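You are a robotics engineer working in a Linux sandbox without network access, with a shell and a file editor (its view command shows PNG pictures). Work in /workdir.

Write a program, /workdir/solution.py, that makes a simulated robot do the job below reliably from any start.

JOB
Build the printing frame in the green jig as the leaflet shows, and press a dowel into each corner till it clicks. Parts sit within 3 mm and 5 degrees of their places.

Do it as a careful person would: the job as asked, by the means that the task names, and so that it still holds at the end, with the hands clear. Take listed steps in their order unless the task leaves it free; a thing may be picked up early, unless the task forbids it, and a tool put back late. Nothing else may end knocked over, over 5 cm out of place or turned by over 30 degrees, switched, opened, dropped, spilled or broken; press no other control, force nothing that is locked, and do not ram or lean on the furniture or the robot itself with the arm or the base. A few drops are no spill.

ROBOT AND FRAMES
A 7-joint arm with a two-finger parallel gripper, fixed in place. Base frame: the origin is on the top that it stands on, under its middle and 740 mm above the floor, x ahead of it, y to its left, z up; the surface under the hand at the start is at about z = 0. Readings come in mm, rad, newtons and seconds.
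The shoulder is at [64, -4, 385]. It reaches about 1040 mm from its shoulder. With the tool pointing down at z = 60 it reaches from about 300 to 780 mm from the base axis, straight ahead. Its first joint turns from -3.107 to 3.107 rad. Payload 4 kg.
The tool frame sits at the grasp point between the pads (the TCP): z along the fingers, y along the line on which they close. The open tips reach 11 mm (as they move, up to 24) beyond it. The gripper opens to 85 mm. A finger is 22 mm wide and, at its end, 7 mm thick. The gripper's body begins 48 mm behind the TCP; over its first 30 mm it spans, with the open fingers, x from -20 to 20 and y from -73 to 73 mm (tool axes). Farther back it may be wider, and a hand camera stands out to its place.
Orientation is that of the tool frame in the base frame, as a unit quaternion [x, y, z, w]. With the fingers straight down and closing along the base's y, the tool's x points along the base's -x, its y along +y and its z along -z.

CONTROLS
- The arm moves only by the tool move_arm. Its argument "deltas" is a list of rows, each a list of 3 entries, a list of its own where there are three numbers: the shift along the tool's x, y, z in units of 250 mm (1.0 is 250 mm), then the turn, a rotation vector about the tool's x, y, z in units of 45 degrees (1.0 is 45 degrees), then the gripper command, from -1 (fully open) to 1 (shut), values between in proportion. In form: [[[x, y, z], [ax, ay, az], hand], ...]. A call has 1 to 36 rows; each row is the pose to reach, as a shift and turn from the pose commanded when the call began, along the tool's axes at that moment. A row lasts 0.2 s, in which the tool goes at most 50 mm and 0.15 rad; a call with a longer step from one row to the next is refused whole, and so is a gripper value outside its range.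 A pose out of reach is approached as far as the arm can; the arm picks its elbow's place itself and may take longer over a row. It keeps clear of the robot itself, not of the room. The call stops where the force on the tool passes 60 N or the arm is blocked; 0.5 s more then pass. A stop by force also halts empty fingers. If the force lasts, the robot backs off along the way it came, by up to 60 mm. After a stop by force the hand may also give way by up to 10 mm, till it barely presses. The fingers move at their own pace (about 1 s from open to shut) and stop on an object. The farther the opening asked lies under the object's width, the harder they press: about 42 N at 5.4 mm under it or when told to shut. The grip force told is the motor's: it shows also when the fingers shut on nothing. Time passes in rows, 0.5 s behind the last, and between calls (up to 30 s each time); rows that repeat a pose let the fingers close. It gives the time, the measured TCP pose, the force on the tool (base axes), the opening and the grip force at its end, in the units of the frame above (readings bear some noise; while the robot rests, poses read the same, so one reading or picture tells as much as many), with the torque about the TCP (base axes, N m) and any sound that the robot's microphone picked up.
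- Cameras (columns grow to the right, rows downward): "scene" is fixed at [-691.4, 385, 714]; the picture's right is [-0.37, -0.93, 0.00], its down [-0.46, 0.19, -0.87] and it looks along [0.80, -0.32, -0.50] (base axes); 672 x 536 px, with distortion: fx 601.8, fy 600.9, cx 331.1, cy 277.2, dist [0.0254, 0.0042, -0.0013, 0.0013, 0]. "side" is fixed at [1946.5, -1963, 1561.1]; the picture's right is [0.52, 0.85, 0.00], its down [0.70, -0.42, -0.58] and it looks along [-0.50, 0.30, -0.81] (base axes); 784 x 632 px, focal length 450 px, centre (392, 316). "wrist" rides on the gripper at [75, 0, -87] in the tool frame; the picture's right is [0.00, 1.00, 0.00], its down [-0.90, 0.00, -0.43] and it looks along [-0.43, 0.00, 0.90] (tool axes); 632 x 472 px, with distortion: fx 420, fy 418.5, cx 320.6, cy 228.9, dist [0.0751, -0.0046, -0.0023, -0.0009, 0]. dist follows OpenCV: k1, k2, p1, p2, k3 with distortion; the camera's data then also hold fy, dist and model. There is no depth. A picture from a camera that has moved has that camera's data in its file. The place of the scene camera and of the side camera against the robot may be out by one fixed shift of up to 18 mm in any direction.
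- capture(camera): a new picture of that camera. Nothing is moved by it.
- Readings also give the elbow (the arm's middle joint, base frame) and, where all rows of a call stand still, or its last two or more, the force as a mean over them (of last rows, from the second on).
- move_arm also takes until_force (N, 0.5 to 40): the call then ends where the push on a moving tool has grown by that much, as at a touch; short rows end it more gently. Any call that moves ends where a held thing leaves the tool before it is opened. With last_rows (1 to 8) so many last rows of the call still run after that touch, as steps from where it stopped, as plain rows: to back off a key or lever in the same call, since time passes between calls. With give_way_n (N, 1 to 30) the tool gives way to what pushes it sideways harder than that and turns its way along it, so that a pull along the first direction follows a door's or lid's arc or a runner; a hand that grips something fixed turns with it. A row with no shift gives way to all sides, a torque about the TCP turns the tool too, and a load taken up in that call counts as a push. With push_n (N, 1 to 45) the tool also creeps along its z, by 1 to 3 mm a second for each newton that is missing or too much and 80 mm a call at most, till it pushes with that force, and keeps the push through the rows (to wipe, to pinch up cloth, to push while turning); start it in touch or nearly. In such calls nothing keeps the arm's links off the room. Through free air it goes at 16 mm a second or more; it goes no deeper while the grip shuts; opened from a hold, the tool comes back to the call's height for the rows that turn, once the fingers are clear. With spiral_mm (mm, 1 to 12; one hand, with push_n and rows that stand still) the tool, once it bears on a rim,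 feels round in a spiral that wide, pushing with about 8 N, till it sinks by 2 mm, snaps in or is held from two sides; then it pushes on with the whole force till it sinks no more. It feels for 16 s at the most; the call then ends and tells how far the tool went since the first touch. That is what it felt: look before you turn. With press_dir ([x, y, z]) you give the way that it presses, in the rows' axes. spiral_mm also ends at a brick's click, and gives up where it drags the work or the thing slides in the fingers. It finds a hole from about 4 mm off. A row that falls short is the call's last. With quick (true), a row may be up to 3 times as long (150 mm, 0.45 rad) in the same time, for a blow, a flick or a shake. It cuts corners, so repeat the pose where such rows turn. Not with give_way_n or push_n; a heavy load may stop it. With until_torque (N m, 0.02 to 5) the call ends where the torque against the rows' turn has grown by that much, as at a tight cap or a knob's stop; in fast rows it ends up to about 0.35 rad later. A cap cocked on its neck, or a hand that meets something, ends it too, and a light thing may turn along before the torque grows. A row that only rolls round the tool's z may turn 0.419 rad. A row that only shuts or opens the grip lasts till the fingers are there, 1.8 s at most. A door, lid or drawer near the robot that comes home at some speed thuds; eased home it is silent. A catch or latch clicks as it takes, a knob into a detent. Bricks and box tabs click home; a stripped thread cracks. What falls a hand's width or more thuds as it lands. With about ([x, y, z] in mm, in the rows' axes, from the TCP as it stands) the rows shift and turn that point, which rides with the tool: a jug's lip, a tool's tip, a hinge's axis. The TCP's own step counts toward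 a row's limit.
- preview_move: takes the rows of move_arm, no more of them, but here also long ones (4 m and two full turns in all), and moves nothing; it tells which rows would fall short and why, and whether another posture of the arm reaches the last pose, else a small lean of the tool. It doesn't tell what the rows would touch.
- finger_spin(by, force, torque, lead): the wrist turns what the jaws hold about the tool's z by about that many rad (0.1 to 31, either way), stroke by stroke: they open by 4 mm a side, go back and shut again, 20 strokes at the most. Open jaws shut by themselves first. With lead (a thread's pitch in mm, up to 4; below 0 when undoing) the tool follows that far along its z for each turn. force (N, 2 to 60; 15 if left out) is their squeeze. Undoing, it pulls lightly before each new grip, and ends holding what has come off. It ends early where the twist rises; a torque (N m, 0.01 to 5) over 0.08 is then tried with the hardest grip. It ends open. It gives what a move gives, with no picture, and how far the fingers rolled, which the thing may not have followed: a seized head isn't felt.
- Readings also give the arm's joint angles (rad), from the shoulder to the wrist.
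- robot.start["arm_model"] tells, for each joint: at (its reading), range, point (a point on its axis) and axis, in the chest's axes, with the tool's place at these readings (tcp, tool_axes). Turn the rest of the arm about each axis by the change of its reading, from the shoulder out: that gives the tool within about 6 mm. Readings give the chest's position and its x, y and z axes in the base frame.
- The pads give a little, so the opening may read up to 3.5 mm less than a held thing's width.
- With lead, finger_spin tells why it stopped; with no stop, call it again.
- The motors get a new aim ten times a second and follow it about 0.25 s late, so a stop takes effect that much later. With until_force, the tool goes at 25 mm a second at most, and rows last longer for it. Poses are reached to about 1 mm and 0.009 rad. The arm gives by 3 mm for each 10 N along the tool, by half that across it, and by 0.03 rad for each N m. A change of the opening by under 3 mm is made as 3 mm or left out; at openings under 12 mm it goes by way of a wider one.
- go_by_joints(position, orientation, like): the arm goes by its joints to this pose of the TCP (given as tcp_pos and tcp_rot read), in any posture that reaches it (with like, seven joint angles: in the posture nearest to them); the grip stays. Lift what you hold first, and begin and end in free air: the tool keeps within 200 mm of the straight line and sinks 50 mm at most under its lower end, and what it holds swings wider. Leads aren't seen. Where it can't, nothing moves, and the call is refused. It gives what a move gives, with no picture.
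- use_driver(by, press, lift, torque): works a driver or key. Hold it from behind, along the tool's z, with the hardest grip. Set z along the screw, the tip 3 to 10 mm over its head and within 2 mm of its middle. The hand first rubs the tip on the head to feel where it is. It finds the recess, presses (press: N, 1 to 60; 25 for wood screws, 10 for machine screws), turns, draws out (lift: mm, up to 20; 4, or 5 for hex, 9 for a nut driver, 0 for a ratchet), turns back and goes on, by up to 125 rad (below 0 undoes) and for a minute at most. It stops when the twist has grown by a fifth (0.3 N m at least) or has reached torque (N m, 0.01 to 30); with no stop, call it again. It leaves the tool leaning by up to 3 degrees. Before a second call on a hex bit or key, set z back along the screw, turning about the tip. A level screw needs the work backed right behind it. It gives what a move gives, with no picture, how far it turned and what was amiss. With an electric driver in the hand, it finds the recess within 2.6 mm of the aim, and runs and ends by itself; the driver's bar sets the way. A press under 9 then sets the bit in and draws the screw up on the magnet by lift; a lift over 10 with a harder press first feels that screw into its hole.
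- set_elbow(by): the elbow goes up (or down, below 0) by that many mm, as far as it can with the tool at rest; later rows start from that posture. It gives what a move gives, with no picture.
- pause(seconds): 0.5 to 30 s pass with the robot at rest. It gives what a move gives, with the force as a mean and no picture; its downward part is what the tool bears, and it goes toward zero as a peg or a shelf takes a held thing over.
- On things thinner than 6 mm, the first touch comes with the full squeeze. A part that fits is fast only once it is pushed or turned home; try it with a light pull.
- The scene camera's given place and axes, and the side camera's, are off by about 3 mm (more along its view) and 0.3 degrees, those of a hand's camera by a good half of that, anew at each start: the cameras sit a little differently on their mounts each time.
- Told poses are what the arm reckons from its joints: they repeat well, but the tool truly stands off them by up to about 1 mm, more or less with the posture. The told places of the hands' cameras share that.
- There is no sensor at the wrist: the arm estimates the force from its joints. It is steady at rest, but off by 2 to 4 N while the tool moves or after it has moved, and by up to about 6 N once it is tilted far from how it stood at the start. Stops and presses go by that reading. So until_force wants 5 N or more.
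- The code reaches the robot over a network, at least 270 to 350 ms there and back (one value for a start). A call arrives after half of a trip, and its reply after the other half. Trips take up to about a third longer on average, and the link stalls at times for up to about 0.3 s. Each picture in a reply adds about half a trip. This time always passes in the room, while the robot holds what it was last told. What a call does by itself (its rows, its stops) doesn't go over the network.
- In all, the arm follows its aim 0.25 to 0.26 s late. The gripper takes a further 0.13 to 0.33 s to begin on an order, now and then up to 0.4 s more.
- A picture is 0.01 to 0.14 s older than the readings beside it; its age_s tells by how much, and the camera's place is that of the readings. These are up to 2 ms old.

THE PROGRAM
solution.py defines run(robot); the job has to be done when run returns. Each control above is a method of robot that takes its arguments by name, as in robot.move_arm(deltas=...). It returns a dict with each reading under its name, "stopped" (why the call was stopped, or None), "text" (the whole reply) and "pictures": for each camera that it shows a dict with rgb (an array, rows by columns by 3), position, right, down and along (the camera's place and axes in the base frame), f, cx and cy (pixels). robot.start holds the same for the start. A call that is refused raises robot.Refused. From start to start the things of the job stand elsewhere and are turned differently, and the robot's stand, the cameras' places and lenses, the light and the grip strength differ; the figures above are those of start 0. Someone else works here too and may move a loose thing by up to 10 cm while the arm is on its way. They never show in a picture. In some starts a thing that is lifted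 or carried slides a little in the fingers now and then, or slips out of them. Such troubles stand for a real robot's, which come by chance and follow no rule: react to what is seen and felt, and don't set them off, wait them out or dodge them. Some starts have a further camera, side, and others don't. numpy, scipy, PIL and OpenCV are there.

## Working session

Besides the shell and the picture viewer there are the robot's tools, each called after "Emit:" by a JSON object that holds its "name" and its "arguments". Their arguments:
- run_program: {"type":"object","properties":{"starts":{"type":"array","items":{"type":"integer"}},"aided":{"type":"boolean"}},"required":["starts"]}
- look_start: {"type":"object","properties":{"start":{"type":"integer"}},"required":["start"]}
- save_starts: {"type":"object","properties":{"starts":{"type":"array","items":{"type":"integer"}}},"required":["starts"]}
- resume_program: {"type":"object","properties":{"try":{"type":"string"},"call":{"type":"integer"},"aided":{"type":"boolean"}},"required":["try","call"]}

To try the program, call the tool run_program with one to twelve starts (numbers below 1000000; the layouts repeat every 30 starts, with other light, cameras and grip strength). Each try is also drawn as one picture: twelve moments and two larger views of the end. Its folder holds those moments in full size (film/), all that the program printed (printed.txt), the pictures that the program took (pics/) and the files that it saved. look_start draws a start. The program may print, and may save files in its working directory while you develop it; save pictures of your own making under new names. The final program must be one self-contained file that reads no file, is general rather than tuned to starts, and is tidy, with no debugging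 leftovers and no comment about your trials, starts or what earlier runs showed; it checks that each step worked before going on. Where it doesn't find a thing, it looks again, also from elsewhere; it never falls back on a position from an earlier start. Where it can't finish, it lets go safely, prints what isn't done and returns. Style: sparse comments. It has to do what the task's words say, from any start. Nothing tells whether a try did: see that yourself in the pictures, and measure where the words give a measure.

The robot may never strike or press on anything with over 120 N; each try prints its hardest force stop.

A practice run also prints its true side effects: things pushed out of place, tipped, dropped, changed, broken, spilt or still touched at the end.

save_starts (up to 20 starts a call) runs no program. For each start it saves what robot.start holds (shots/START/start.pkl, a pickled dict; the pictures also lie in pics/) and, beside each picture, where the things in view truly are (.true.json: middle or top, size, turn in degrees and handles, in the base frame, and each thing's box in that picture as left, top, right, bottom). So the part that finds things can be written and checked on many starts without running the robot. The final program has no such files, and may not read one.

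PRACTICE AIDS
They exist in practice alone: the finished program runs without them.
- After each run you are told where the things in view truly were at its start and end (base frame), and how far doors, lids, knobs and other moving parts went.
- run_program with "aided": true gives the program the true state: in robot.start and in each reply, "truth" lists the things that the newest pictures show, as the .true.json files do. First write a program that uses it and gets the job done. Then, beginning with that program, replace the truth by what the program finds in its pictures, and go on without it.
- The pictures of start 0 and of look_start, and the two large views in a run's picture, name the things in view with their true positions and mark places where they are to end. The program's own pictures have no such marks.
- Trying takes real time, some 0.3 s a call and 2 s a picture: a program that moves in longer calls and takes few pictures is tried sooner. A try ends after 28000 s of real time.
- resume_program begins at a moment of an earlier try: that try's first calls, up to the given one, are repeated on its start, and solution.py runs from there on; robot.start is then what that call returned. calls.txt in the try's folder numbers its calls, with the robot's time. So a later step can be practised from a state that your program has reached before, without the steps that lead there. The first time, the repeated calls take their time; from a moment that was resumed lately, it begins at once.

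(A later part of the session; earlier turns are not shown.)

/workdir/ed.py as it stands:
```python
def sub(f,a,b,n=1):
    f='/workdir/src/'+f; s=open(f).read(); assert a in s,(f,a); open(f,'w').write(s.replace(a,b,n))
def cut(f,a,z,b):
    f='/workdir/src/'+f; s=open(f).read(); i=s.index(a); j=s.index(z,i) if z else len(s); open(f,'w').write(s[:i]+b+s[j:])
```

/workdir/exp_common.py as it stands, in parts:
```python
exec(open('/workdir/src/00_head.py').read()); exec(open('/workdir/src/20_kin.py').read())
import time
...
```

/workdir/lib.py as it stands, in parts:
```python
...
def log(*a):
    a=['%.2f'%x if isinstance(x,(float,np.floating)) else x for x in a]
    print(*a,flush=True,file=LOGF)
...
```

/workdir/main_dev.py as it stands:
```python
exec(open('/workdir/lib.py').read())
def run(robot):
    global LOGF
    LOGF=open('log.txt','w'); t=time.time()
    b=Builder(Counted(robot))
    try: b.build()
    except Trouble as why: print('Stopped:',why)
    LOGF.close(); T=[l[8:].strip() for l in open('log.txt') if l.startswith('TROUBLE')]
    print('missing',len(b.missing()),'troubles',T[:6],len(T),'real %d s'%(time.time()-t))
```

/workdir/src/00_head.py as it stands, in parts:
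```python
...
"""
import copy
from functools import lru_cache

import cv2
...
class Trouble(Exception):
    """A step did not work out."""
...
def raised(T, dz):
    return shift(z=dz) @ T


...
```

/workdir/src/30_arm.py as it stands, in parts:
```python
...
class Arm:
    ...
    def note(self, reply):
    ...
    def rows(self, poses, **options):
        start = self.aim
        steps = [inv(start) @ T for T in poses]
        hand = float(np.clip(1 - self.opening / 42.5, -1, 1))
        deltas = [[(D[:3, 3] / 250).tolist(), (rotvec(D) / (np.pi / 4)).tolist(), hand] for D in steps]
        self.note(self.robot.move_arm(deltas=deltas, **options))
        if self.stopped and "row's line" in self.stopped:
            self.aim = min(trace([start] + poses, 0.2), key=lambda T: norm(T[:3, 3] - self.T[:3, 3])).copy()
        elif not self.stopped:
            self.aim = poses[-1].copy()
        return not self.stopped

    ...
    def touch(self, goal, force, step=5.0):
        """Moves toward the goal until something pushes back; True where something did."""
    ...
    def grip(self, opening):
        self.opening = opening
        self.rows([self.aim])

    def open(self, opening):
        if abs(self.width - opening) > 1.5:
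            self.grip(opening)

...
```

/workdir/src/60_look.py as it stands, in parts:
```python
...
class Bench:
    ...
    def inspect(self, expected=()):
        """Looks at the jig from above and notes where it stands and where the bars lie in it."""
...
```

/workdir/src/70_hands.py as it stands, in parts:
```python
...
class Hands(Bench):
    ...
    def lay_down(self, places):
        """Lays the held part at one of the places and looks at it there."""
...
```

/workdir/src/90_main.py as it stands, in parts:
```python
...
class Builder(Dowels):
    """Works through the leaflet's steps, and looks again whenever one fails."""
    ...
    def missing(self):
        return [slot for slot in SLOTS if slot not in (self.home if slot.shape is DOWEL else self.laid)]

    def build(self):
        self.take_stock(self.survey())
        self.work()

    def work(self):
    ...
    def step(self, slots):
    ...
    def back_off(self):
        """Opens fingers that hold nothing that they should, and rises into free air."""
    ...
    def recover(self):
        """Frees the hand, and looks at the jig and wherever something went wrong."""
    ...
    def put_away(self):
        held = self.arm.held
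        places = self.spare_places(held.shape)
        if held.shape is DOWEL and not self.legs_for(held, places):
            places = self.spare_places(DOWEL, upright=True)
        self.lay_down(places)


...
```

```bash
cd /workdir; cat src/75_bars.py src/80_dowels.py
```

```text
# ---------------------------------------------------------------- bars

# A short bar's way in: along, outward, height of the lower shoulder, slope in degrees.
TUCK = [(-2.5, 1.5, 18, 3), (-2.5, 1.5, 6, 4.5), (2, 1.5, 6, 4.5), (2, 1.5, 5, 0), (0.3, 1.5, 4, 0), (0, 0, 3, 0)]


def bar_grips(shape):
    """Grips across the bar. Those toward the camera's end show the hole and the jig's stops in one picture."""
    offsets = {56: 0, 64: 0.3, 45: 0.8, 15: 2.5, -25: 3} if shape is LONG else {28: 0, 42: 0.3, 15: 1, -10: 2.5, -35: 3}
    grips = []
    for offset, depth, pitch, roll, opening, flip in grid(list(offsets), [15, 11], [0, -12, 12, -24, 24, -35, 35],
                                                          [0, -8, 8, -16, 16, -24, 24], [46, 37], [0, np.pi]):
        cost = offsets[offset] + (depth < 15) * 0.6 + abs(pitch) / 25 + abs(roll) / 3.5 + (opening < 40) * 1.2
        at = shift(offset, 0, BAR_HEIGHT / 2 - depth)
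        if roll == 0 or opening > 40:
            held = Held(shape, at @ fingertips(pitch * DEG, BAR_WIDTH), BAR_WIDTH)
            grips.append(Grip(cost, turn(z=flip) @ at @ fingertips(pitch * DEG, BAR_WIDTH, roll * DEG), opening, held))
    return grips


def fit_held_bar(held, view, wood):
    """Fits the bar where it was in the fingers and, if that is poor, also where it may have slid to."""
    def fit(T, reaches):
        return Fit(held.shape, view.tool @ T, [view], (3, 0.7, 1.5, 1, 1.5, 0.7), reaches=reaches, alike=wood)

    fits = [fit(held.T, (1.8, 1.2, 0.8, 0.8))]
    for along, pitch in sorted(grid(np.arange(-18, 19, 6), np.arange(-18, 19, 6)), key=norm):
        if max(f.share for f in fits) > 0.92:
            break
        slid = shift(z=15) @ turn(y=pitch * DEG) @ shift(z=-15) @ held.T @ shift(along)
        fits.append(fit(slid, (4.5, 3, 1.8, 1.2, 0.8)))
    doubts = [0] + [0.05 + 0.008 * misfit(held.shape, view.tool @ held.T, f.T)[0] for f in fits[1:]]
    best = fits[np.argmax([f.share - doubt for f, doubt in zip(fits, doubts)])]
    return best if best is fits[0] else fit(inv(view.tool) @ best.T, (2.5, 1.8, 1.2, 0.8))


class Bars(Hands):
    """Lays the bars."""

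    def bar_goal(self, slot):
        """Where a bar belongs in the jig; a short one also follows the holes of the long ones."""
        if slot.shape is LONG:
            return shift(y=0.25 * np.sign(slot.at[1])) @ slot.T
        holes = [apply(self.laid[bar].T, (np.sign(slot.at[0]) * LONG.hole_at, 0, 0)) for bar in slots_for(LONG)]
        x, y, _ = np.mean(holes, 0)
        return blend(slot.T, flat(x, y, slot.at[2], np.arctan2(*(holes[1] - holes[0])[1::-1])), 0.6)

    def bar_goals(self, slot):
        return [self.jig.T @ self.bar_goal(slot) @ turn(z=twin) for twin in (0, np.pi)]

    def take_bar(self, bar, choice, choose):
        def refit(views):
            return Fit(bar.shape, bar.T, views, (3, 3, 2, 2, 1, 1.5), self.screens() + self.boxes(but=[bar]))

        grip, leg = self.approach(bar, choice, choose, refit)
        self.arm.path(leg.way_in[:2])
        if self.arm.touch(leg.way_in[2], 10) or self.arm.touch(leg.T, 10):
            raise Trouble("the fingers met something beside the " + bar.shape.name)
        self.close_on(bar, grip)
        self.arm.path(leg.way_out[1:], 15)
        self.gauge_bar(self.snap())

    def gauge_bar(self, view):
        """Measures how the bar sits in the fingers. Gives its pose."""
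        self.check_hold()
        held = self.arm.held
        best = fit_held_bar(held, view, self.frame_boxes())
        log("gauge", best.share, best.count, misfit(held.shape, view.tool @ held.T, best.T), (inv(held.T) @ inv(view.tool) @ best.T)[:3, 3],
            np.degrees(rotvec(inv(held.T) @ inv(view.tool) @ best.T)))
        if best.share > 0.55:
            held.T = inv(view.tool) @ best.T
        return view.tool @ held.T

    def sight_bar(self, slot):
        """The held bar and its place, as one picture shows them; no place where the jig is not where it was."""
        view = self.snap()
        bar = self.gauge_bar(view)
        work = joined([Part(JIG, np.eye(4)), *self.laid.values()])
        jig = Fit(work, self.jig.T, [view], (1.2, 1.2, 0.6, 0.1, 0.1, 0.15), self.screens() + self.carried(view),
                  (4, 2.5, 1.5, 1, 1))
        log("jig in hand view", jig.share, jig.count, (inv(self.jig.T) @ jig.T)[:3, 3], np.degrees(rotvec(inv(self.jig.T) @ jig.T)))
        goal = jig.T @ self.bar_goal(slot)
        return bar, goal @ turn(z=np.pi * (goal[:3, 0] @ bar[:3, 0] < 0)) if jig.share > 0.45 else None

    def line_up(self, slot, height):
        """Brings the held bar to that height over its place. Gives the place, or None."""
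        for _ in range(2):
            bar, goal = self.sight_bar(slot)
            if goal is None:
                return None
            off = misfit(slot.shape, raised(goal, height), bar)
            log("line up", off)
            if off[:2].max() < 0.6 and off[2] < 1.5:
                break
            self.arm.path([raised(goal, height) @ inv(bar) @ self.arm.aim], 10)
        return goal

    def tuck_in(self, goal, tool):
        """Brings a short bar down between the long ones: one end first and up to its long bar, so that the other has room."""
        outward, ways = np.sign(goal[:2, 1] @ (goal[:2, 3] - self.jig.at[:2])), []
        for end in (-1, 1):
            shoulder = shift(end * (SHORT.length / 2 - LAP))
            way = [goal @ shift(end * along, outward * aside, height) @ shoulder @ turn(y=end * slope * DEG)
                   @ inv(shoulder) @ tool for along, aside, height, slope in TUCK]
            if len(self.planner.follow(way, self.arm.q)[0]):
                gap = min(least_gap(self.arm.spheres(), way, self.planner.fixed()), 15)
                ways.append((gap - norm((way[1] - way[3])[:3, 3]) / 100, way))
        if ways and max(gap for gap, _ in ways) > 1:
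            self.arm.path(max(ways, key=lambda way: way[0])[1], 2)

    def seat_bar(self, slot, goal, height):
        """Sets the bar down from that height; False where it does not go down to its place."""
        tool = inv(raised(goal, height)) @ self.arm.aim
        if slot.shape is SHORT:
            self.tuck_in(goal, tool)
        for radius in (0, 1.4, 2.4):
            if radius:
                self.arm.wiggle(radius, 1.5)
            self.arm.touch(raised(goal, -1) @ tool, 7, 3)
            bar, seen = self.sight_bar(slot)
            off = misfit(slot.shape, goal if seen is None else seen, bar)
            log("set down", radius, off)
            if off[2] < 4.5:
                if seen is not None and slot.shape is SHORT and 0.9 < off[1] < 6:
                    self.arm.line(levelled(seen) @ inv(levelled(bar)) @ self.arm.aim, 1.5)
                return True
        return False

    def put_bar(self, slot):
        held = self.arm.held
        for _ in range(4):
            legs = self.legs_for(held, self.bar_goals(slot))
            if not legs:
                raise Trouble("the " + slot.shape.name + " cannot be laid in this grip")
            leg, planned = self.enter(legs), held.T
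            self.gauge_bar(self.snap())
            if misfit(slot.shape, planned, held.T).max() > 4:
                continue
            self.arm.path(leg.way_in[1:-1], 15)
            goal = self.line_up(slot, hover_height(held))
            if goal is not None and self.seat_bar(slot, goal, hover_height(held)):
                self.let_go(leg)
                self.inspect([slot])
                if slot not in self.laid:
                    raise Trouble("the " + slot.shape.name + " does not lie in its place")
                return
            self.arm.path(leg.way_in[-2::-1], 15)
            self.inspect()
        raise Trouble("the " + slot.shape.name + " did not go into its place")


# ---------------------------------------------------------------- dowels

DOWEL_WIDTH = 2 * DOWEL_RADIUS
LENGTHWISE = turn(y=-np.pi / 2)
PRESS_LIMIT = 52.0

# Where to try for a hole, ahead of the tool and beside it; the camera judges the first less well.
PECKS = [(0, 0), (-1.8, 0), (1.8, 0), (-0.9, 1.6), (0.9, -1.6), (0.9, 1.6), (-0.9, -1.6), (-3.6, 0), (3.6, 0),
         (-2.7, 1.6), (2.7, -1.6), (2.7, 1.6), (-2.7, -1.6), (-5.4, 0), (5.4, 0)]


def setting_grips(dowel):
    """Grips that leave one end free for the hole; in the fingers, the dowel's z points away from that end."""
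    grips = []
    if stands(dowel.T):
        for yaw, pitch, opening in grid(turns(360, 22.5), np.array([0, -15, 15, -30, 30, -45, 45]) * DEG, [26, 19]):
            tool = shift(z=3 - 4 * abs(np.sin(pitch))) @ fingertips(pitch, DOWEL_WIDTH)
            grips.append(Grip(abs(pitch) + (opening < 20), turn(z=yaw) @ tool, opening, Held(DOWEL, tool, DOWEL_WIDTH)))
        return grips
    for pitch, corner, opening, flip in grid(np.array([45, 50, 40, 35]) * DEG, [-9.5, -11.5], [26, 19], [0, np.pi]):
        tool = shift(corner + 11 * np.cos(pitch), 0, -DOWEL_RADIUS) @ fingertips(pitch, DOWEL_WIDTH)
        cost = 6 * abs(pitch - 45 * DEG) + 0.4 * (corner < -10) + (opening < 20)
        held = Held(DOWEL, LENGTHWISE @ turn(z=np.pi) @ tool, DOWEL_WIDTH)
        grips.append(Grip(cost, LENGTHWISE @ turn(z=flip) @ tool, opening, held))
    return grips


@lru_cache(maxsize=1)
def shifting_grips():
    """Grips that only serve to move a lying dowel: by its sides, or by its ends where it lies against something."""
    grips = []
    for ends, pitch, offset, lift in grid([0, 1], np.array([0, -15, 15, -30, 30]) * DEG, np.arange(-20, 21, 4), [0, 2.5]):
        width = DOWEL_LENGTH if ends else DOWEL_WIDTH
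        tool = turn(z=ends * np.pi / 2) @ shift(offset, 0, lift - DOWEL_RADIUS) @ fingertips(pitch, width)
        touched = 2.8 * circle(12)[:, [2, 0, 1]] if ends else span(-15, 15, 1.5)[:, None] * (1, 0, 0) - UP
        x, _, z = apply(inv(tool), touched).T
        cover = np.mean((np.abs(x) < 11) & (z < tip_reach(width)))
        if cover > 0.3:
            cost = 1.5 * abs(pitch) + 0.02 * abs(offset) + 4 * (1 - cover) + 0.3 * lift + 1.2 * ends
            held = Held(DOWEL, LENGTHWISE @ tool, width)
            for play, flip, skew in grid([15, 8], [0, np.pi], np.array([0, -10, 10, -20, 20]) * DEG):
                opening = width + play + (DOWEL_WIDTH if ends else 22) * abs(np.sin(skew))
                grips.append(Grip(cost + (play < 10) + 6 * abs(skew), LENGTHWISE @ turn(z=flip + skew) @ tool, opening, held))
    return grips


def free_length(held):
    """How far the dowel stands out beyond the pads."""
    corners = grid([-11, 11], [0], [tip_reach(DOWEL_WIDTH)])
    return apply(inv(held.T), corners)[:, 2].min() + DOWEL_LENGTH / 2


def set_depth(held):
    return min(free_length(held) - 1.5, 10.5)


class Dowels(Bars):
    """Sets the dowels and presses them home."""

    def __init__(self, robot):
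        super().__init__(robot)
        self.home = set()

    def hole(self, slot, view=None):
        """The middle of a corner's hole at the top of the frame, as last seen or as the view shows it (else None)."""
        bar = next(bar for bar in slots_for(SHORT) if bar.at[0] == slot.at[0])
        T = self.in_jig(bar).T
        if view:
            boxes = self.screens() + self.boxes(but=[bar, slot]) + self.carried(view)
            fit = Fit(SHORT, T, [view], (1.5, 1.5, 0.4, 0.1, 0.1, 0.3), boxes, (4, 2.5, 1.5, 1, 0.8))
            log("sight hole", fit.share, fit.count, (inv(T) @ fit.T)[:3, 3], np.degrees(rotvec(inv(T) @ fit.T)))
            if fit.share < 0.5:
                return None
            T = fit.T
        holes = apply(T, [(s * SHORT.hole_at, 0, BAR_HEIGHT / 2) for s in (-1, 1)])
        return np.r_[holes[norm(holes - self.in_jig(slot).at).argmin(), :2], FRAME_TOP]

    def hole_goals(self, slot, held):
        centre = self.hole(slot) + (DOWEL_LENGTH / 2 - set_depth(held)) * UP
        return [pose(centre) @ turn(z=yaw) for yaw in turns(360, 22.5)]

    def regrip_places(self):
        """Spare places from which a dowel can well be taken by one end."""
        boxes, rated = self.boxes(), []
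        for T in self.spare_places(DOWEL):
            grips = [grip for grip in setting_grips(Part(DOWEL, T)) if grip.cost < 0.1]
            legs = [self.leg(T @ grip.tool, (grip.opening, None), (DOWEL_WIDTH, grip.held), boxes) for grip in grips]
            if any(legs):
                rated.append((min(leg.cost.min() for leg in legs if leg), T))
            if len(rated) >= 8:
                break
        return [T for _, T in sorted(rated, key=lambda place: place[0])]

    def take_dowel(self, dowel, choice, choose):
        def refit(views):
            return fit_dowel(dowel.T, views, self.screens(), self.boxes(but=[dowel]), 3)

        grip, leg = self.approach(dowel, choice, choose, refit, 45)
        growth = (tip_reach(grip.held.width) - tip_reach(grip.opening)) * -leg.T[2, 2]
        self.arm.path(leg.way_in[:2])
        touched = self.arm.touch(leg.way_in[2], 8) or self.arm.touch(raised(leg.T, 4), 8)
        touched = touched or (not stands(dowel.T) and self.arm.touch(raised(leg.T, -4 - growth), 6, 1.5))
        log("touch at", touched, self.arm.T[:3, 3] - leg.T[:3, 3], growth)
        if touched and self.arm.T[2, 3] + growth - leg.T[2, 3] > 2.8:
            raise Trouble("the fingers met something beside the dowel")
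        if not touched or growth > 0.8:
            self.arm.line(raised(self.arm.aim, growth) if touched else leg.T, 3)
        self.close_on(dowel, grip)
        self.arm.path(leg.way_out[1:], 12)
        self.check_hold()

    def draw_out(self, dowel):
        """Draws a dowel that leaves no room for a grip into the open, with the shut fingers on its back."""
        boxes, hand, options = self.boxes(but=[dowel]), hand_spheres(0, fine=True), []
        for yaw, side, length in grid(turns(360, 15), [0, -3, 3, -6, 6], [30, 60, 100, 140]):
            ahead = turn(z=yaw)[:3, 0]
            T = pose(dowel.at + DOWEL_RADIUS * UP) @ turn(z=yaw) @ shift(y=side) @ fingertips(0, 0)
            end = dowel.at + length * ahead
            room = min(clearance(np.r_[end[:2], max(end[2], 9), 0][None], boxes, -np.inf), 30)
            cost = abs(side) / 6 + length / 100 - room / 8 - 3 * abs(ahead @ dowel.T[:3, 2])
            options.append((cost, T, pose(length * ahead)))
        for _, T, way in sorted(options, key=lambda option: option[0]):
            if least_gap(hand, [T, way @ T], boxes, 6) < 1:
                continue
            for tool in (T, T @ turn(z=np.pi)):
                leg, last = (self.leg(P, (0, None), (0, None), boxes) for P in (tool, way @ tool))
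                if leg and last:
                    self.arm.open(0)
                    self.enter([leg])
                    self.arm.path(leg.way_in[1:-1], 15)
                    if self.arm.touch(raised(tool, -3), 6, 2):
                        self.arm.line(way @ raised(self.arm.aim, -2), 5, until_force=15)
                    self.arm.path([raised(self.arm.aim, 30)])
                    return self.scan(around((dowel.at + way[:3, 3] / 2), 130))
        raise Trouble("no grip reaches a dowel")

    def gauge_dowel(self, view):
        """Measures how the dowel sits in the fingers."""
        self.check_hold()
        held = self.arm.held
        T = view.tool @ held.T
        fit = Fit(DOWEL, T, [view], (0.15, 0.5, 1.5, 1, 0.6, 0.01), (), (2.5, 1.5, 1, 0.8))
        if fit.share < 0.7:
            slid = [Fit(DOWEL, T @ shift(z=along), [view], (3, 0.5, 3, 1, 8, 0.01), (), (3, 2, 1.5, 1, 0.8))
                    for along in (0, -4, 4, -8, 8)]
            fit = max([fit] + slid, key=lambda f: f.share - 0.1 * (f is not fit))
        log("gauge dowel", fit.share, fit.count, (inv(T) @ fit.T)[:3, 3], np.degrees(rotvec(inv(T) @ fit.T)))
        if fit.share > 0.6:
            held.T = inv(view.tool) @ fit.T

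    def set_dowel(self, slot):
        """Stands the held dowel in a corner's hole."""
        held = self.arm.held
        for _ in range(3):
            legs = self.legs_for(held, self.hole_goals(slot, held)) if set_depth(held) > 6 else []
            if not legs:
                break
            leg, planned = self.enter(legs), held.T
            view = self.snap()
            self.gauge_dowel(view)
            hole = self.hole(slot, view)
            if hole is None:
                self.inspect()
                continue
            if norm(rotvec(inv(planned) @ held.T)) > 5 * DEG or norm((held.T - planned)[:3, 3]) > 3:
                continue
            depth = set_depth(held)
            goal = pose(hole + (DOWEL_LENGTH / 2 - depth) * UP, (leg.T @ planned)[:3, :3]) @ inv(held.T)
            log("aim change", goal[:3, 3] - leg.T[:3, 3], depth)
            self.arm.path([goal @ inv(leg.T) @ T for T in leg.way_in[1:-1]], 15)
            if self.find_hole(goal, depth):
                self.match_holes(slot, hole)
                self.let_go(leg)
                self.laid[slot] = Part(DOWEL, raised(slot.T, 10))
                return
            self.arm.path(leg.way_in[-2::-1], 15)
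            break
        raise Trouble("the dowel did not go into its hole")

    def find_hole(self, goal, depth):
        """Dabs the dowel down lightly at and round the goal till it sinks in. It is lifted between, so as to drag nothing."""
        beside = goal[:3, 1]
        ahead = np.cross(UP, beside)
        for a, b in PECKS:
            T = pose(a * ahead + b * beside) @ goal
            above, dab = raised(T, depth + 4), raised(T, depth - 4.5)
            way = [raised(self.arm.aim, above[2, 3] - self.arm.aim[2, 3]), above]
            self.arm.rows(trace([self.arm.aim] + way, 6)[1:] + between(above, dab, 1.8) + [dab])
            self.check_hold()
            log("peck", a, b, self.arm.T[:3, 3] - dab[:3, 3], self.arm.force)
            if self.arm.T[2, 3] - dab[2, 3] < 1.9:
                self.arm.touch(T, 9, 2)
                log("left", self.arm.T[:3, 3] - T[:3, 3], self.arm.force)
                return True
        return False

    def match_holes(self, slot, upper):
        """Draws the short bar along by the dowel, till its hole lies over that of the long bar."""
        bar = next(bar for bar in slots_for(LONG) if bar.at[1] == slot.at[1])
        holes = apply(self.in_jig(bar).T, [(s * LONG.hole_at, 0, 0) for s in (-1, 1)])
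        way = (holes[norm(holes - upper).argmin()] - self.hole(slot)) * (1, 1, 0)
        log("match", way)
        if norm(way) > 1.2:
            self.arm.line(pose(way) @ self.arm.aim, 1)

    def press_legs(self, slot):
        """Legs that bring the shut fingers, as upright as may be, to the top of a dowel that is home."""
        top, boxes, legs = self.hole(slot) + (DOWEL_TOP - FRAME_TOP) * UP, self.boxes(but=[slot]), []
        for tilt in np.array([0, 8, 16, 24, 30]) * DEG:
            for yaw, side in grid(turns(360, 30), [-1, 1] if tilt else [0]):
                T = pose(top) @ turn(z=yaw) @ DOWNWARD @ turn(y=side * tilt) @ shift(z=-tip_reach(0))
                leg = self.leg(T, (0, None), (0, None), boxes, 70)
                if leg:
                    leg.cost += 5 * tilt
                    legs.append(leg)
            if min((leg.cost.min() for leg in legs), default=9) < 5 * tilt + 1.5:
                break
        return legs

    def sight_dowel(self, slot, view):
        """Where the view shows the dowel standing in its corner; None where it does not."""
        boxes, foot = self.screens() + self.boxes(but=[slot]), self.hole(slot) * (1, 1, 0)
        fits = [fit_dowel(pose(foot + (slot.at[2] + above) * UP), [view], boxes, []) for above in (0, 6, 10)]
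        fit = max(fits, key=lambda fit: fit.share)
        log("sight dowel", fit.share, fit.T[:3, 3] - foot, fit.T[:3, 2])
        return fit.T[:3, 3] if fit.share > 0.4 else None

    def press_dowel(self, slot):
        """Presses a standing dowel with the shut fingers till it clicks."""
        legs = self.press_legs(slot)
        if not legs:
            raise Trouble("the dowel cannot be reached from above")
        self.arm.open(0)
        leg = self.enter(legs)
        if self.sight_dowel(slot, self.snap()) is None:
            if self.sight_dowel(slot, self.inspect()) is None:
                del self.laid[slot]
            raise Trouble("the dowel does not stand where it was set")
        self.arm.path(leg.way_in[1:2] + [raised(leg.T, 22)])
        self.arm.clicked = False
        for radius in (0, 3, 4, 5, 4):
            if not self.arm.touch(raised(leg.T, -5), 6, 3):
                break
            if radius:
                self.arm.wiggle(radius, 2)
            log("press touch", radius, self.arm.T[:3, 3] - leg.T[:3, 3], self.arm.force)
            above = self.push(leg.T[2, 3])
            log("pushed", self.arm.clicked, above, self.arm.force)
            self.arm.line(raised(leg.T, above + 4), 6)
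            if self.arm.clicked or abs(above + 1) < 2:
                self.home.add(slot)
                self.laid[slot] = slot
                break
        self.arm.path([raised(leg.T, 22)] + leg.way_out[2:])
        if slot not in self.home:
            raise Trouble("the dowel did not click")

    def push(self, home):
        """Bears down ever harder, giving way sideways, till it clicks. Gives the tool's height over home.

        A dowel that stays high stands on the rim of the lower hole, and is not forced.
        """
        start, rest = self.arm.T[:3, 3], self.arm.force
        for step in (6, 4, 3, 3) + (2,) * 10:
            aside = (0.2 * (self.arm.force - rest) + 0.4 * (start - self.arm.T[:3, 3])) * (1, 1, 0)
            if not self.arm.line(pose(aside - step * UP) @ self.arm.aim, 1.5, dwell=2):
                break
            if self.arm.clicked or self.arm.force[2] > (PRESS_LIMIT if self.arm.T[2, 3] < home + 7 else 30):
                break
        return self.arm.T[2, 3] - home
```

```bash
cd /workdir; cat src/90_main.py; cat t12.py; cat dev.py; cat ed.py
```

```text
# ---------------------------------------------------------------- the job

class Builder(Dowels):
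    """Works through the leaflet's steps, and looks again whenever one fails."""

    def __init__(self, robot):
        super().__init__(robot)
        self.doubts = []
        self.failed = []

    def missing(self):
        return [slot for slot in SLOTS if slot not in (self.home if slot.shape is DOWEL else self.laid)]

    def build(self):
        self.take_stock(self.survey())
        self.work()

    def work(self):
        troubles = [0] * len(SLOTS)
        while self.missing():
            slots = [slot for slot in self.missing() if slot.shape is self.missing()[0].shape]
            try:
                if self.doubts:
                    self.recover()
                self.step(slots)
            except Trouble as why:
                log("TROUBLE", why)
                troubles[len(self.missing()) - 1] += 1
                if max(troubles) > 10:
                    raise
                self.doubts.append(self.arm.T[:2, 3].copy())
        self.inspect()

    def step(self, slots):
        shape = slots[0].shape
        log("=====", shape.name, [slot.at for slot in slots])
        standing = [slot for slot in slots if slot in self.laid]
        if standing:
            return self.press_dowel(standing[0])
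        parts = self.locate(shape)
        take, put = (self.take_dowel, self.set_dowel) if shape is DOWEL else (self.take_bar, self.put_bar)
        for slot in slots:
            for part in parts:
                if self.fetch(part, take, *self.direct(part, slot)):
                    put(slot)
                    if shape is SHORT and not self.wanted(SHORT):
                        save_state(self, "bars")
                        self.scan_dowels()
                    return
        places = self.regrip_places() if shape is DOWEL else self.spare_places(shape)
        for part in parts:
            if self.fetch(part, take, shifting_grips() if shape is DOWEL else bar_grips(shape), lambda held: places):
                return self.lay_down(places)
        self.failed.append(parts[0].at)
        if shape is DOWEL and sum(norm(parts[0].at - at) < 15 for at in self.failed) == 2:
            return self.draw_out(parts[0])
        self.loose = [part for part in self.loose if part not in parts]
        self.doubts += [part.at[:2] for part in parts]
        raise Trouble("no grip reaches a " + shape.name)

    def direct(self, part, slot):
        """The grips and goals with which a part goes straight to its slot."""
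        if part.shape is DOWEL:
            return setting_grips(part), lambda held: self.hole_goals(slot, held)
        return bar_grips(part.shape), lambda held: self.bar_goals(slot)

    def fetch(self, part, take, grips, goals):
        def choose():
            return self.choose(part, grips, goals)

        choice = choose()
        if choice:
            try:
                take(part, choice, choose)
            except Trouble:
                self.failed.append(part.at)
                self.doubts.append(part.at[:2])
                raise
        return bool(choice)

    def scan_dowels(self):
        spots = np.array([part.at[:2] for part in self.loose if part.shape is DOWEL])
        if len(spots):
            self.scan(np.array([spots.min(0) - 50, spots.max(0) + 50]))

    def locate(self, shape):
        """The loose parts of a shape, those that gave no trouble first; searches where none is known."""
        def known():
            return [part for part in self.loose if part.shape is shape]

        areas = self.search_areas(shape)
        while not known():
            area = next(areas, None)
            if area is None:
                raise Trouble("no " + shape.name + " is to be found")
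            self.scan(area)
        return sorted(known(), key=lambda part: (sum(norm(part.at - at) < 15 for at in self.failed), norm(part.at - self.jig.at)))

    def search_areas(self, shape):
        if self.rack and shape is not LONG:
            yield around(apply(self.rack.T, (20, 0, 0)), 160)
        yield around(self.jig.at, 200)
        views = self.sweep((130, 85, 45, 5, -35))
        yield from self.wooden_areas(views)
        for view in views * (shape is DOWEL):
            for area in blots([view], WORKSPACE, 8, pinkness, self.screens() + self.frame_boxes(), 90, 3.0):
                if self.within_reach(area.mean(0)):
                    yield around(area.mean(0), 90)
        places = [xy for xy in grid(np.arange(-300, 900, 200), np.arange(-500, 900, 200)) if self.within_reach(xy)]
        for xy in sorted(places, key=lambda xy: norm(xy - self.jig.at[:2]))[:14]:
            yield around(xy, 140)

    def back_off(self):
        """Opens fingers that hold nothing that they should, and rises into free air."""
        arm = self.arm
        if not self.holds():
            arm.held = None
            if arm.opening == 0:
                arm.grip(min(85, arm.width + 10))
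        arm.line(raised(arm.T, 3), 3)
        if arm.aim[2, 3] < 110:
            way = self.way_up(arm.aim, hand_spheres(arm.width, fine=True), arm.held, [], 75)
            if way:
                arm.path(way[1:], 15)

    def recover(self):
        """Frees the hand, and looks at the jig and wherever something went wrong."""
        self.back_off()
        if self.arm.held:
            self.put_away()
        self.take_note(self.inspect(), around(self.jig.at, 240))
        while self.doubts:
            xy = self.doubts[-1]
            self.doubts = [other for other in self.doubts if norm(other - xy) > 90]
            if norm(xy - self.jig.at[:2]) > 140:
                self.scan(around(xy, 170))

    def put_away(self):
        held = self.arm.held
        places = self.spare_places(held.shape)
        if held.shape is DOWEL and not self.legs_for(held, places):
            places = self.spare_places(DOWEL, upright=True)
        self.lay_down(places)


def run(robot):
    builder = Builder(robot)
    try:
        builder.build()
    except Trouble as why:
        print("Stopped:", why)
    for slot in builder.missing():
        print("Not done: a", slot.shape.name, "at", slot.at[:2], "in the jig")
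exec(open('lib.py').read()); from dev import *
L=globals(); import sys
for run,s in (('021',5),('021',6),('021',20),('021',4),('021',2)):
    R=f'runs/{run}_start{s}'; lines=open(R+'/log.txt').read().split('\n')
    idx=[];n=0
    for l in lines:
        if l.startswith('VIEW'): n=int(l.split()[1])
        if l.startswith('====='): break
        if l.startswith('loose') and n not in idx: idx.append(n)
    cam,V=run_views(R,L,only=idx,calibrated=True); th=truths(R,s)
    t=[x for x in th if x['name']=='frame jig'][0]; jig=Part(JIG,flat(*t['centre'][:2],0,t['yaw']*DEG))
    t=[x for x in th if x['name']=='dowel board'][0]; rack=Part(RACK,flat(*t['centre'][:2],0,t['yaw']*DEG)@shift(-65))
    print(s,[(x['name'][:5],x['centre']) for x in th if 'frame bar' in x['name']])
    LOGF=open('/dev/null','w')
    for i in idx:
        v=V[i]; c=v.on_level([(316,160)],15)[0]; t0=time.time()
        bars=find_bars([LONG,SHORT],[v],around(c,270),STAND,jig.boxes+rack.boxes,[block((-14,14),(-95,95),(0,40)).moved(rack.T)])
        print('  ',i,'%.1fs'%(time.time()-t0),[(b.shape.name[:5],b.at.round(0).tolist()) for b in bars])
import json,cv2,numpy as np,pickle
def load(f):
    f=f[:-4] if f.endswith('.png') else f
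    d=json.load(open(f+'.json'))
    for k in ('position','right','down','along','dist'):
        if k in d: d[k]=np.array(d[k],float)
    d['rgb']=cv2.imread(f+'.png')[:,:,::-1].copy()
    return d
def K(d): return np.array([[d['f'],0,d['cx']],[0,d.get('fy',d['f']),d['cy']],[0,0,1]])
def Rm(d): return np.array([d['right'],d['down'],d['along']])
def proj(d,P):
    P=np.asarray(P,float).reshape(-1,3); c=(P-d['position'])@Rm(d).T
    return cv2.projectPoints(c,np.zeros(3),np.zeros(3),K(d),d.get('dist',np.zeros(5)))[0].reshape(-1,2)
def ray(d,uv):
    n=cv2.undistortPoints(np.array(uv,float).reshape(-1,1,2),K(d),d.get('dist',np.zeros(5))).reshape(-1,2)
    return np.c_[n,np.ones(len(n))]@Rm(d)
def onz(d,uv,z):
    r=ray(d,uv); return d['position']+r*((z-d['position'][2])/r[:,2])[:,None]
def tri(obs):
    A=np.zeros((3,3));b=np.zeros(3)
    for d,uv in obs:
        r=ray(d,uv)[0]; r/=np.linalg.norm(r); M=np.eye(3)-np.outer(r,r); A+=M; b+=M@d['position']
    p=np.linalg.solve(A,b); return p,[np.round(proj(d,p)[0]-uv,1) for d,uv in obs]
def ortho(d,c,yaw,half,z,s):
    u=np.array([np.cos(yaw),np.sin(yaw),0]);v=np.array([-np.sin(yaw),np.cos(yaw),0])
    X,Y=np.meshgrid(np.arange(-half[0],half[0],1/s),-np.arange(-half[1],half[1],1/s))
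    P=np.array([c[0],c[1],z])+X[...,None]*u+Y[...,None]*v
    q=proj(d,P).reshape(X.shape+(2,)).astype(np.float32)
    return cv2.remap(d['rgb'],q[...,0],q[...,1],cv2.INTER_CUBIC)
import glob,os
def run_views(R,L,only=None,calibrated=False):
    info=json.load(open(R+'/views.json')); cam=L['Camera'](np.array(info[0]['mount']))
    F=sorted(glob.glob(R+'/pics/*wrist.png'),key=lambda f:int(os.path.basename(f).split('_')[0])); info=[dict(opening=85)]+info
    V=[]
    for i,(f,d) in enumerate(zip(F,info)):
        if i<6 or only is None or i in only:
            v=L['View'](load(f),cam,d['opening']); v.file=f
        else: v=None
        V.append(v)
    for v in V[:6]: v.note_grey()
    if calibrated: cam.error=np.array(info[-1]['error'])
    return cam,V
def truths(R,s):
    th=json.load(open('/workdir/truth.json'))[str(s)]
    if os.path.exists(R+'/truth.json'):
        for t in json.load(open(R+'/truth.json')):
            if not any(t['name']==u['name'] and t['centre']==u['centre'] for u in th): th.append(t)
    return th
def draw(v,fits,L,s=2,crop=None):
    im=cv2.resize(np.clip(v.raw*1.25,0,255).astype(np.uint8)[...,::-1],None,fx=s,fy=s,interpolation=cv2.INTER_CUBIC)
    im=np.ascontiguousarray(im); cs=cv2.findContours((cv2.resize(v.free,None,fx=s,fy=s)<.5).astype(np.uint8),0,1)[0]; cv2.drawContours(im,cs,-1,(255,255,0),1)
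    allp=[]
    for shape,f in fits:
        for m,P,h in zip(f.matches,f.poses,f.hits):
            if m.view is not v: continue
            for i in m.expected:
                p=(v.project(L['apply'](P,shape.edges[i,0]))+.5)*s-.5; allp.append(p)
                cv2.circle(im,tuple(np.round(p*16).astype(int)),16,(255,80,0) if i in h else (0,0,255),-1,cv2.LINE_AA,4)
    if crop and allp:
        c=np.mean(allp,0); im=cv2.getRectSubPix(im,(crop,crop),tuple(map(float,c)))
    return im
def tile(ims,cols,f='v/a.png'):
    ims=list(ims)+[np.zeros_like(ims[0])]*(-len(ims)%cols)
    cv2.imwrite(f,np.vstack([np.hstack(ims[i:i+cols]) for i in range(0,len(ims),cols)]))
def edge_table(shape,items,L,reach=3,sym=(0,0)):
    """items: (view,T); prints how far the found edge lies outside the model edge, mm"""
    G={}
    for v,T in items:
        m=L['Match'](v,shape,T,reach,L['STAND']); r=-m.misses(T)
        e=shape.edges[m.index]; k=((v.project(L['apply'](T,e[:,0]+e[:,3]))-v.project(L['apply'](T,e[:,0])))*m.normal).sum(1)
        for (p,t,f,fl,sg),x in zip(e,r/k):
            p=p.copy(); fl=fl.copy()
            for i in (0,1):
                if sym[i] and p[i]<0: p[i]*=-1; fl[i]*=-1
            ax=np.abs(fl).argmax()
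            hole=tuple(sg)==tuple(L['PALE']) and any(np.hypot(*(p[:2]-h))<6 for h in getattr(shape,'holes_',[]))
            key=('hole',round(p[2]),'%s%s'%('+-'[int(fl[ax]<0)],'xyz'[ax]),0) if hole else ('edge',round(p[2]),'%s%s'%('+-'[int(fl[ax]<0)],'xyz'[ax]),round(p[ax],1))
            G.setdefault(key,[]).append(x)
    for k in sorted(G): print(k,len(G[k]),np.percentile(G[k],[25,50,75]))
def sub(f,a,b,n=1):
    f='/workdir/src/'+f; s=open(f).read(); assert a in s,(f,a); open(f,'w').write(s.replace(a,b,n))
def cut(f,a,z,b):
    f='/workdir/src/'+f; s=open(f).read(); i=s.index(a); j=s.index(z,i) if z else len(s); open(f,'w').write(s[:i]+b+s[j:])
```

```bash
cd /workdir; cat > e2.py <<'EOF'
from ed import *
cut('90_main.py','    def work(self):','    def step(self','''    def work(self):
        troubles = [0] * (len(SLOTS) + 1)
        while True:
            try:
                if self.doubts:
                    self.recover()
                if not self.missing():
                    self.inspect()
                if not self.missing():
                    return
                self.step([slot for slot in self.missing() if slot.shape is self.missing()[0].shape])
            except Trouble as why:
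                log("TROUBLE", why)
                troubles[len(self.missing())] += 1
                if max(troubles) > 10:
                    raise
                self.doubts.append(self.arm.T[:2, 3].copy())

''')
cut('90_main.py','def run(robot):',None,'''    def stand_clear(self):
        """Sets down whatever is held, if need be right where it is, and rises."""
        with suppress(Trouble):
            self.back_off()
            if self.arm.held:
                self.put_away()
        with suppress(Trouble):
            if self.arm.held:
                held, self.arm.held = self.arm.held, None
                self.arm.touch(raised(self.arm.aim, -self.arm.aim[2, 3]), 6)
                self.arm.grip(held.release)
            self.back_off()


def run(robot):
    builder = Builder(robot)
    try:
        builder.build()
    except Trouble as why:
        print("Stopped:", why)
        builder.stand_clear()
    for slot in builder.missing():
        print("Not done: the %s at x %.0f, y %.0f mm in the jig" % (slot.shape.name, *slot.at[:2]))
''')
sub('90_main.py','        self.lay_down(places)\n\n\n    def stand_clear','        self.lay_down(places)\n\n    def stand_clear')
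sub('00_head.py','import copy\n','import copy\nfrom contextlib import suppress\n')
sub('30_arm.py','''        self.note(self.robot.move_arm(deltas=deltas, **options))
''','''        try:
            reply = self.robot.move_arm(deltas=deltas, **options)
        except self.robot.Refused as why:
            raise Trouble("a move was refused") from why
        self.note(reply)
''')
EOF
python3 e2.py; python3 -c "exec(open('lib.py').read())"; cp main_dev.py solution.py
```

```text
(no output)
```

Emit:
{"name": "run_program", "arguments": {"starts": [0,2,3,4]}}

```text
start 0: the program ran to its end; ended at 767 s after 361 calls; force stops 0; side effects: none; picture: runs/022_start0/film.png
truly, at the start (base frame, mm): frame jig middle [258.0, 201.0, 16.0], turned -88.0 degrees; long frame bar middle [-39.0, 315.0, 18.0], turned 91.0 degrees; short frame bar middle [596.0, 247.0, 18.0], turned 95.0 degrees; long frame bar middle [27.0, 316.0, 18.0], turned 91.0 degrees; short frame bar middle [658.0, 253.0, 18.0], turned 95.0 degrees; beech dowel middle [513.0, 187.0, 11.0], turned 178.0 degrees; beech dowel middle [540.0, 345.0, 11.0], turned 34.0 degrees; beech dowel middle [559.0, 133.0, 11.0], turned 63.0 degrees; beech dowel middle [557.0, 174.0, 11.0], turned 1.0 degrees; frame leaflet middle [331.0, 508.0, 133.0], turned -2.0 degrees; dowel board middle [595.0, 247.0, 9.0], turned 5.0 degrees
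truly, at the end (base frame, mm): frame jig middle [258.0, 201.0, 16.0], turned -88.0 degrees; long frame bar middle [171.0, 198.0, 33.0], turned 92.0 degrees; short frame bar middle [263.0, 66.0, 33.0], turned -178.0 degrees; long frame bar middle [344.0, 204.0, 33.0], turned 92.0 degrees; short frame bar middle [252.0, 337.0, 33.0], turned -178.0 degrees; beech dowel middle [177.0, 62.0, 41.0], turned 78.0 degrees; beech dowel middle [166.0, 334.0, 41.0], turned 2.0 degrees; beech dowel middle [349.0, 69.0, 41.0], turned 35.0 degrees; beech dowel middle [338.0, 340.0, 41.0], turned -31.0 degrees; frame leaflet middle [331.0, 508.0, 133.0], turned -2.0 degrees; dowel board middle [595.0, 246.0, 9.0], turned 5.0 degrees
missing 0 troubles [] 0 real 723 s

start 2: the program ran to its end; ended at 1171 s after 559 calls; force stops 1, the hardest at 60 N; side effects: fr dowel2 is still touched; picture: runs/022_start2/film.png
truly, at the start (base frame, mm): frame jig middle [435.0, -25.0, 16.0], turned -45.0 degrees; long frame bar middle [234.0, 237.0, 18.0], turned 50.0 degrees; short frame bar middle [676.0, -196.0, 18.0], turned 42.0 degrees; long frame bar middle [285.0, 195.0, 18.0], turned 50.0 degrees; short frame bar middle [708.0, -251.0, 18.0], turned 50.0 degrees; long bar board middle [260.0, 216.0, 3.0], turned -40.0 degrees; frame leaflet middle [655.0, 148.0, 133.0], turned -41.0 degrees
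truly, at the end (base frame, mm): frame jig middle [435.0, -25.0, 16.0], turned -45.0 degrees; long frame bar middle [374.0, -85.0, 33.0], turned -45.0 degrees; short frame bar middle [531.0, -120.0, 33.0], turned 45.0 degrees; long frame bar middle [495.0, 37.0, 33.0], turned -45.0 degrees; short frame bar middle [334.0, 76.0, 33.0], turned -139.0 degrees; beech dowel middle [269.0, 19.0, 50.0], turned 50.0 degrees; long bar board middle [260.0, 216.0, 3.0], turned -40.0 degrees; frame leaflet middle [655.0, 148.0, 133.0], turned -41.0 degrees; dowel board middle [659.0, -211.0, 9.0], turned -40.0 degrees
Stopped: the fingers did not close on the dowel
missing 1 troubles ['the dowel did not click', 'the dowel does not stand where it was set', 'the dowel is not where it was', 'the dowel is not where it was', 'the dowel is not where it was', 'the dowel is not where it was'] 11 real 1113 s

start 3: the program ran to its end; ended at 703 s after 353 calls; force stops 1, the hardest at 60 N; side effects: none; picture: runs/022_start3/film.png
truly, at the start (base frame, mm): frame jig middle [351.0, 223.0, 16.0], turned 77.0 degrees; long frame bar middle [6.0, 330.0, 18.0], turned 81.0 degrees; short frame bar middle [622.0, 280.0, 18.0], turned 86.0 degrees; long frame bar middle [71.0, 320.0, 18.0], turned 81.0 degrees; short frame bar middle [670.0, 174.0, 18.0], turned 94.0 degrees
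truly, at the end (base frame, mm): frame jig middle [351.0, 223.0, 16.0], turned 77.0 degrees; long frame bar middle [267.0, 243.0, 33.0], turned 77.0 degrees; short frame bar middle [320.0, 91.0, 33.0], turned 167.0 degrees; long frame bar middle [435.0, 203.0, 33.0], turned 77.0 degrees; short frame bar middle [382.0, 355.0, 33.0], turned 167.0 degrees; beech dowel middle [298.0, 375.0, 40.0], turned 126.0 degrees; beech dowel middle [404.0, 71.0, 41.0], turned -98.0 degrees; beech dowel middle [236.0, 110.0, 41.0], turned -59.0 degrees; dowel board middle [622.0, 280.0, 9.0], turned -4.0 degrees; frame leaflet middle [436.0, 572.0, 133.0], turned -4.0 degrees; long bar board middle [38.0, 325.0, 3.0], turned -9.0 degrees
missing 0 troubles [] 0 real 690 s

start 4: the program ran to its end; ended at 663 s after 333 calls; force stops 0; side effects: none; picture: runs/022_start4/film.png
truly, at the start (base frame, mm): frame jig middle [325.0, 290.0, 16.0], turned 0.0 degrees; long frame bar middle [-7.0, 337.0, 18.0], turned 82.0 degrees; short frame bar middle [651.0, 216.0, 18.0], turned 107.0 degrees; long frame bar middle [59.0, 328.0, 18.0], turned 82.0 degrees; short frame bar middle [699.0, 341.0, 18.0], turned -97.0 degrees; beech dowel middle [705.0, 216.0, 11.0], turned 51.0 degrees; beech dowel middle [510.0, 190.0, 5.0], turned 10.0 degrees; beech dowel middle [571.0, 326.0, 5.0], turned 110.0 degrees; beech dowel middle [613.0, 221.0, 11.0], turned 105.0 degrees; dowel board middle [650.0, 216.0, 9.0], turned 17.0 degrees; frame leaflet middle [365.0, 541.0, 133.0], turned -2.0 degrees
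truly, at the end (base frame, mm): frame jig middle [325.0, 290.0, 16.0], turned 0.0 degrees; long frame bar middle [325.0, 376.0, 33.0], turned 0.0 degrees; short frame bar middle [189.0, 290.0, 33.0], turned -90.0 degrees; long frame bar middle [325.0, 204.0, 33.0], turned 0.0 degrees; short frame bar middle [461.0, 290.0, 33.0], turned -90.0 degrees; beech dowel middle [189.0, 376.0, 41.0], turned 9.0 degrees; beech dowel middle [461.0, 205.0, 41.0], turned 5.0 degrees; beech dowel middle [461.0, 376.0, 40.0], turned 49.0 degrees; beech dowel middle [189.0, 204.0, 41.0], turned -13.0 degrees; frame leaflet middle [365.0, 541.0, 133.0], turned -2.0 degrees; long bar board middle [26.0, 333.0, 3.0], turned -8.0 degrees
truly, parts that move: brown mailer front wall turns from 90 (shut) to 0 (open) degrees: 0 at the start, 0 to 0 on the way, 0 at the end; brown mailer right front ear turns from 90 (shut) to 0 (open) degrees: -0 at the start, -0 to -0 on the way, -0 at the end
missing 0 troubles [] 0 real 629 s
```

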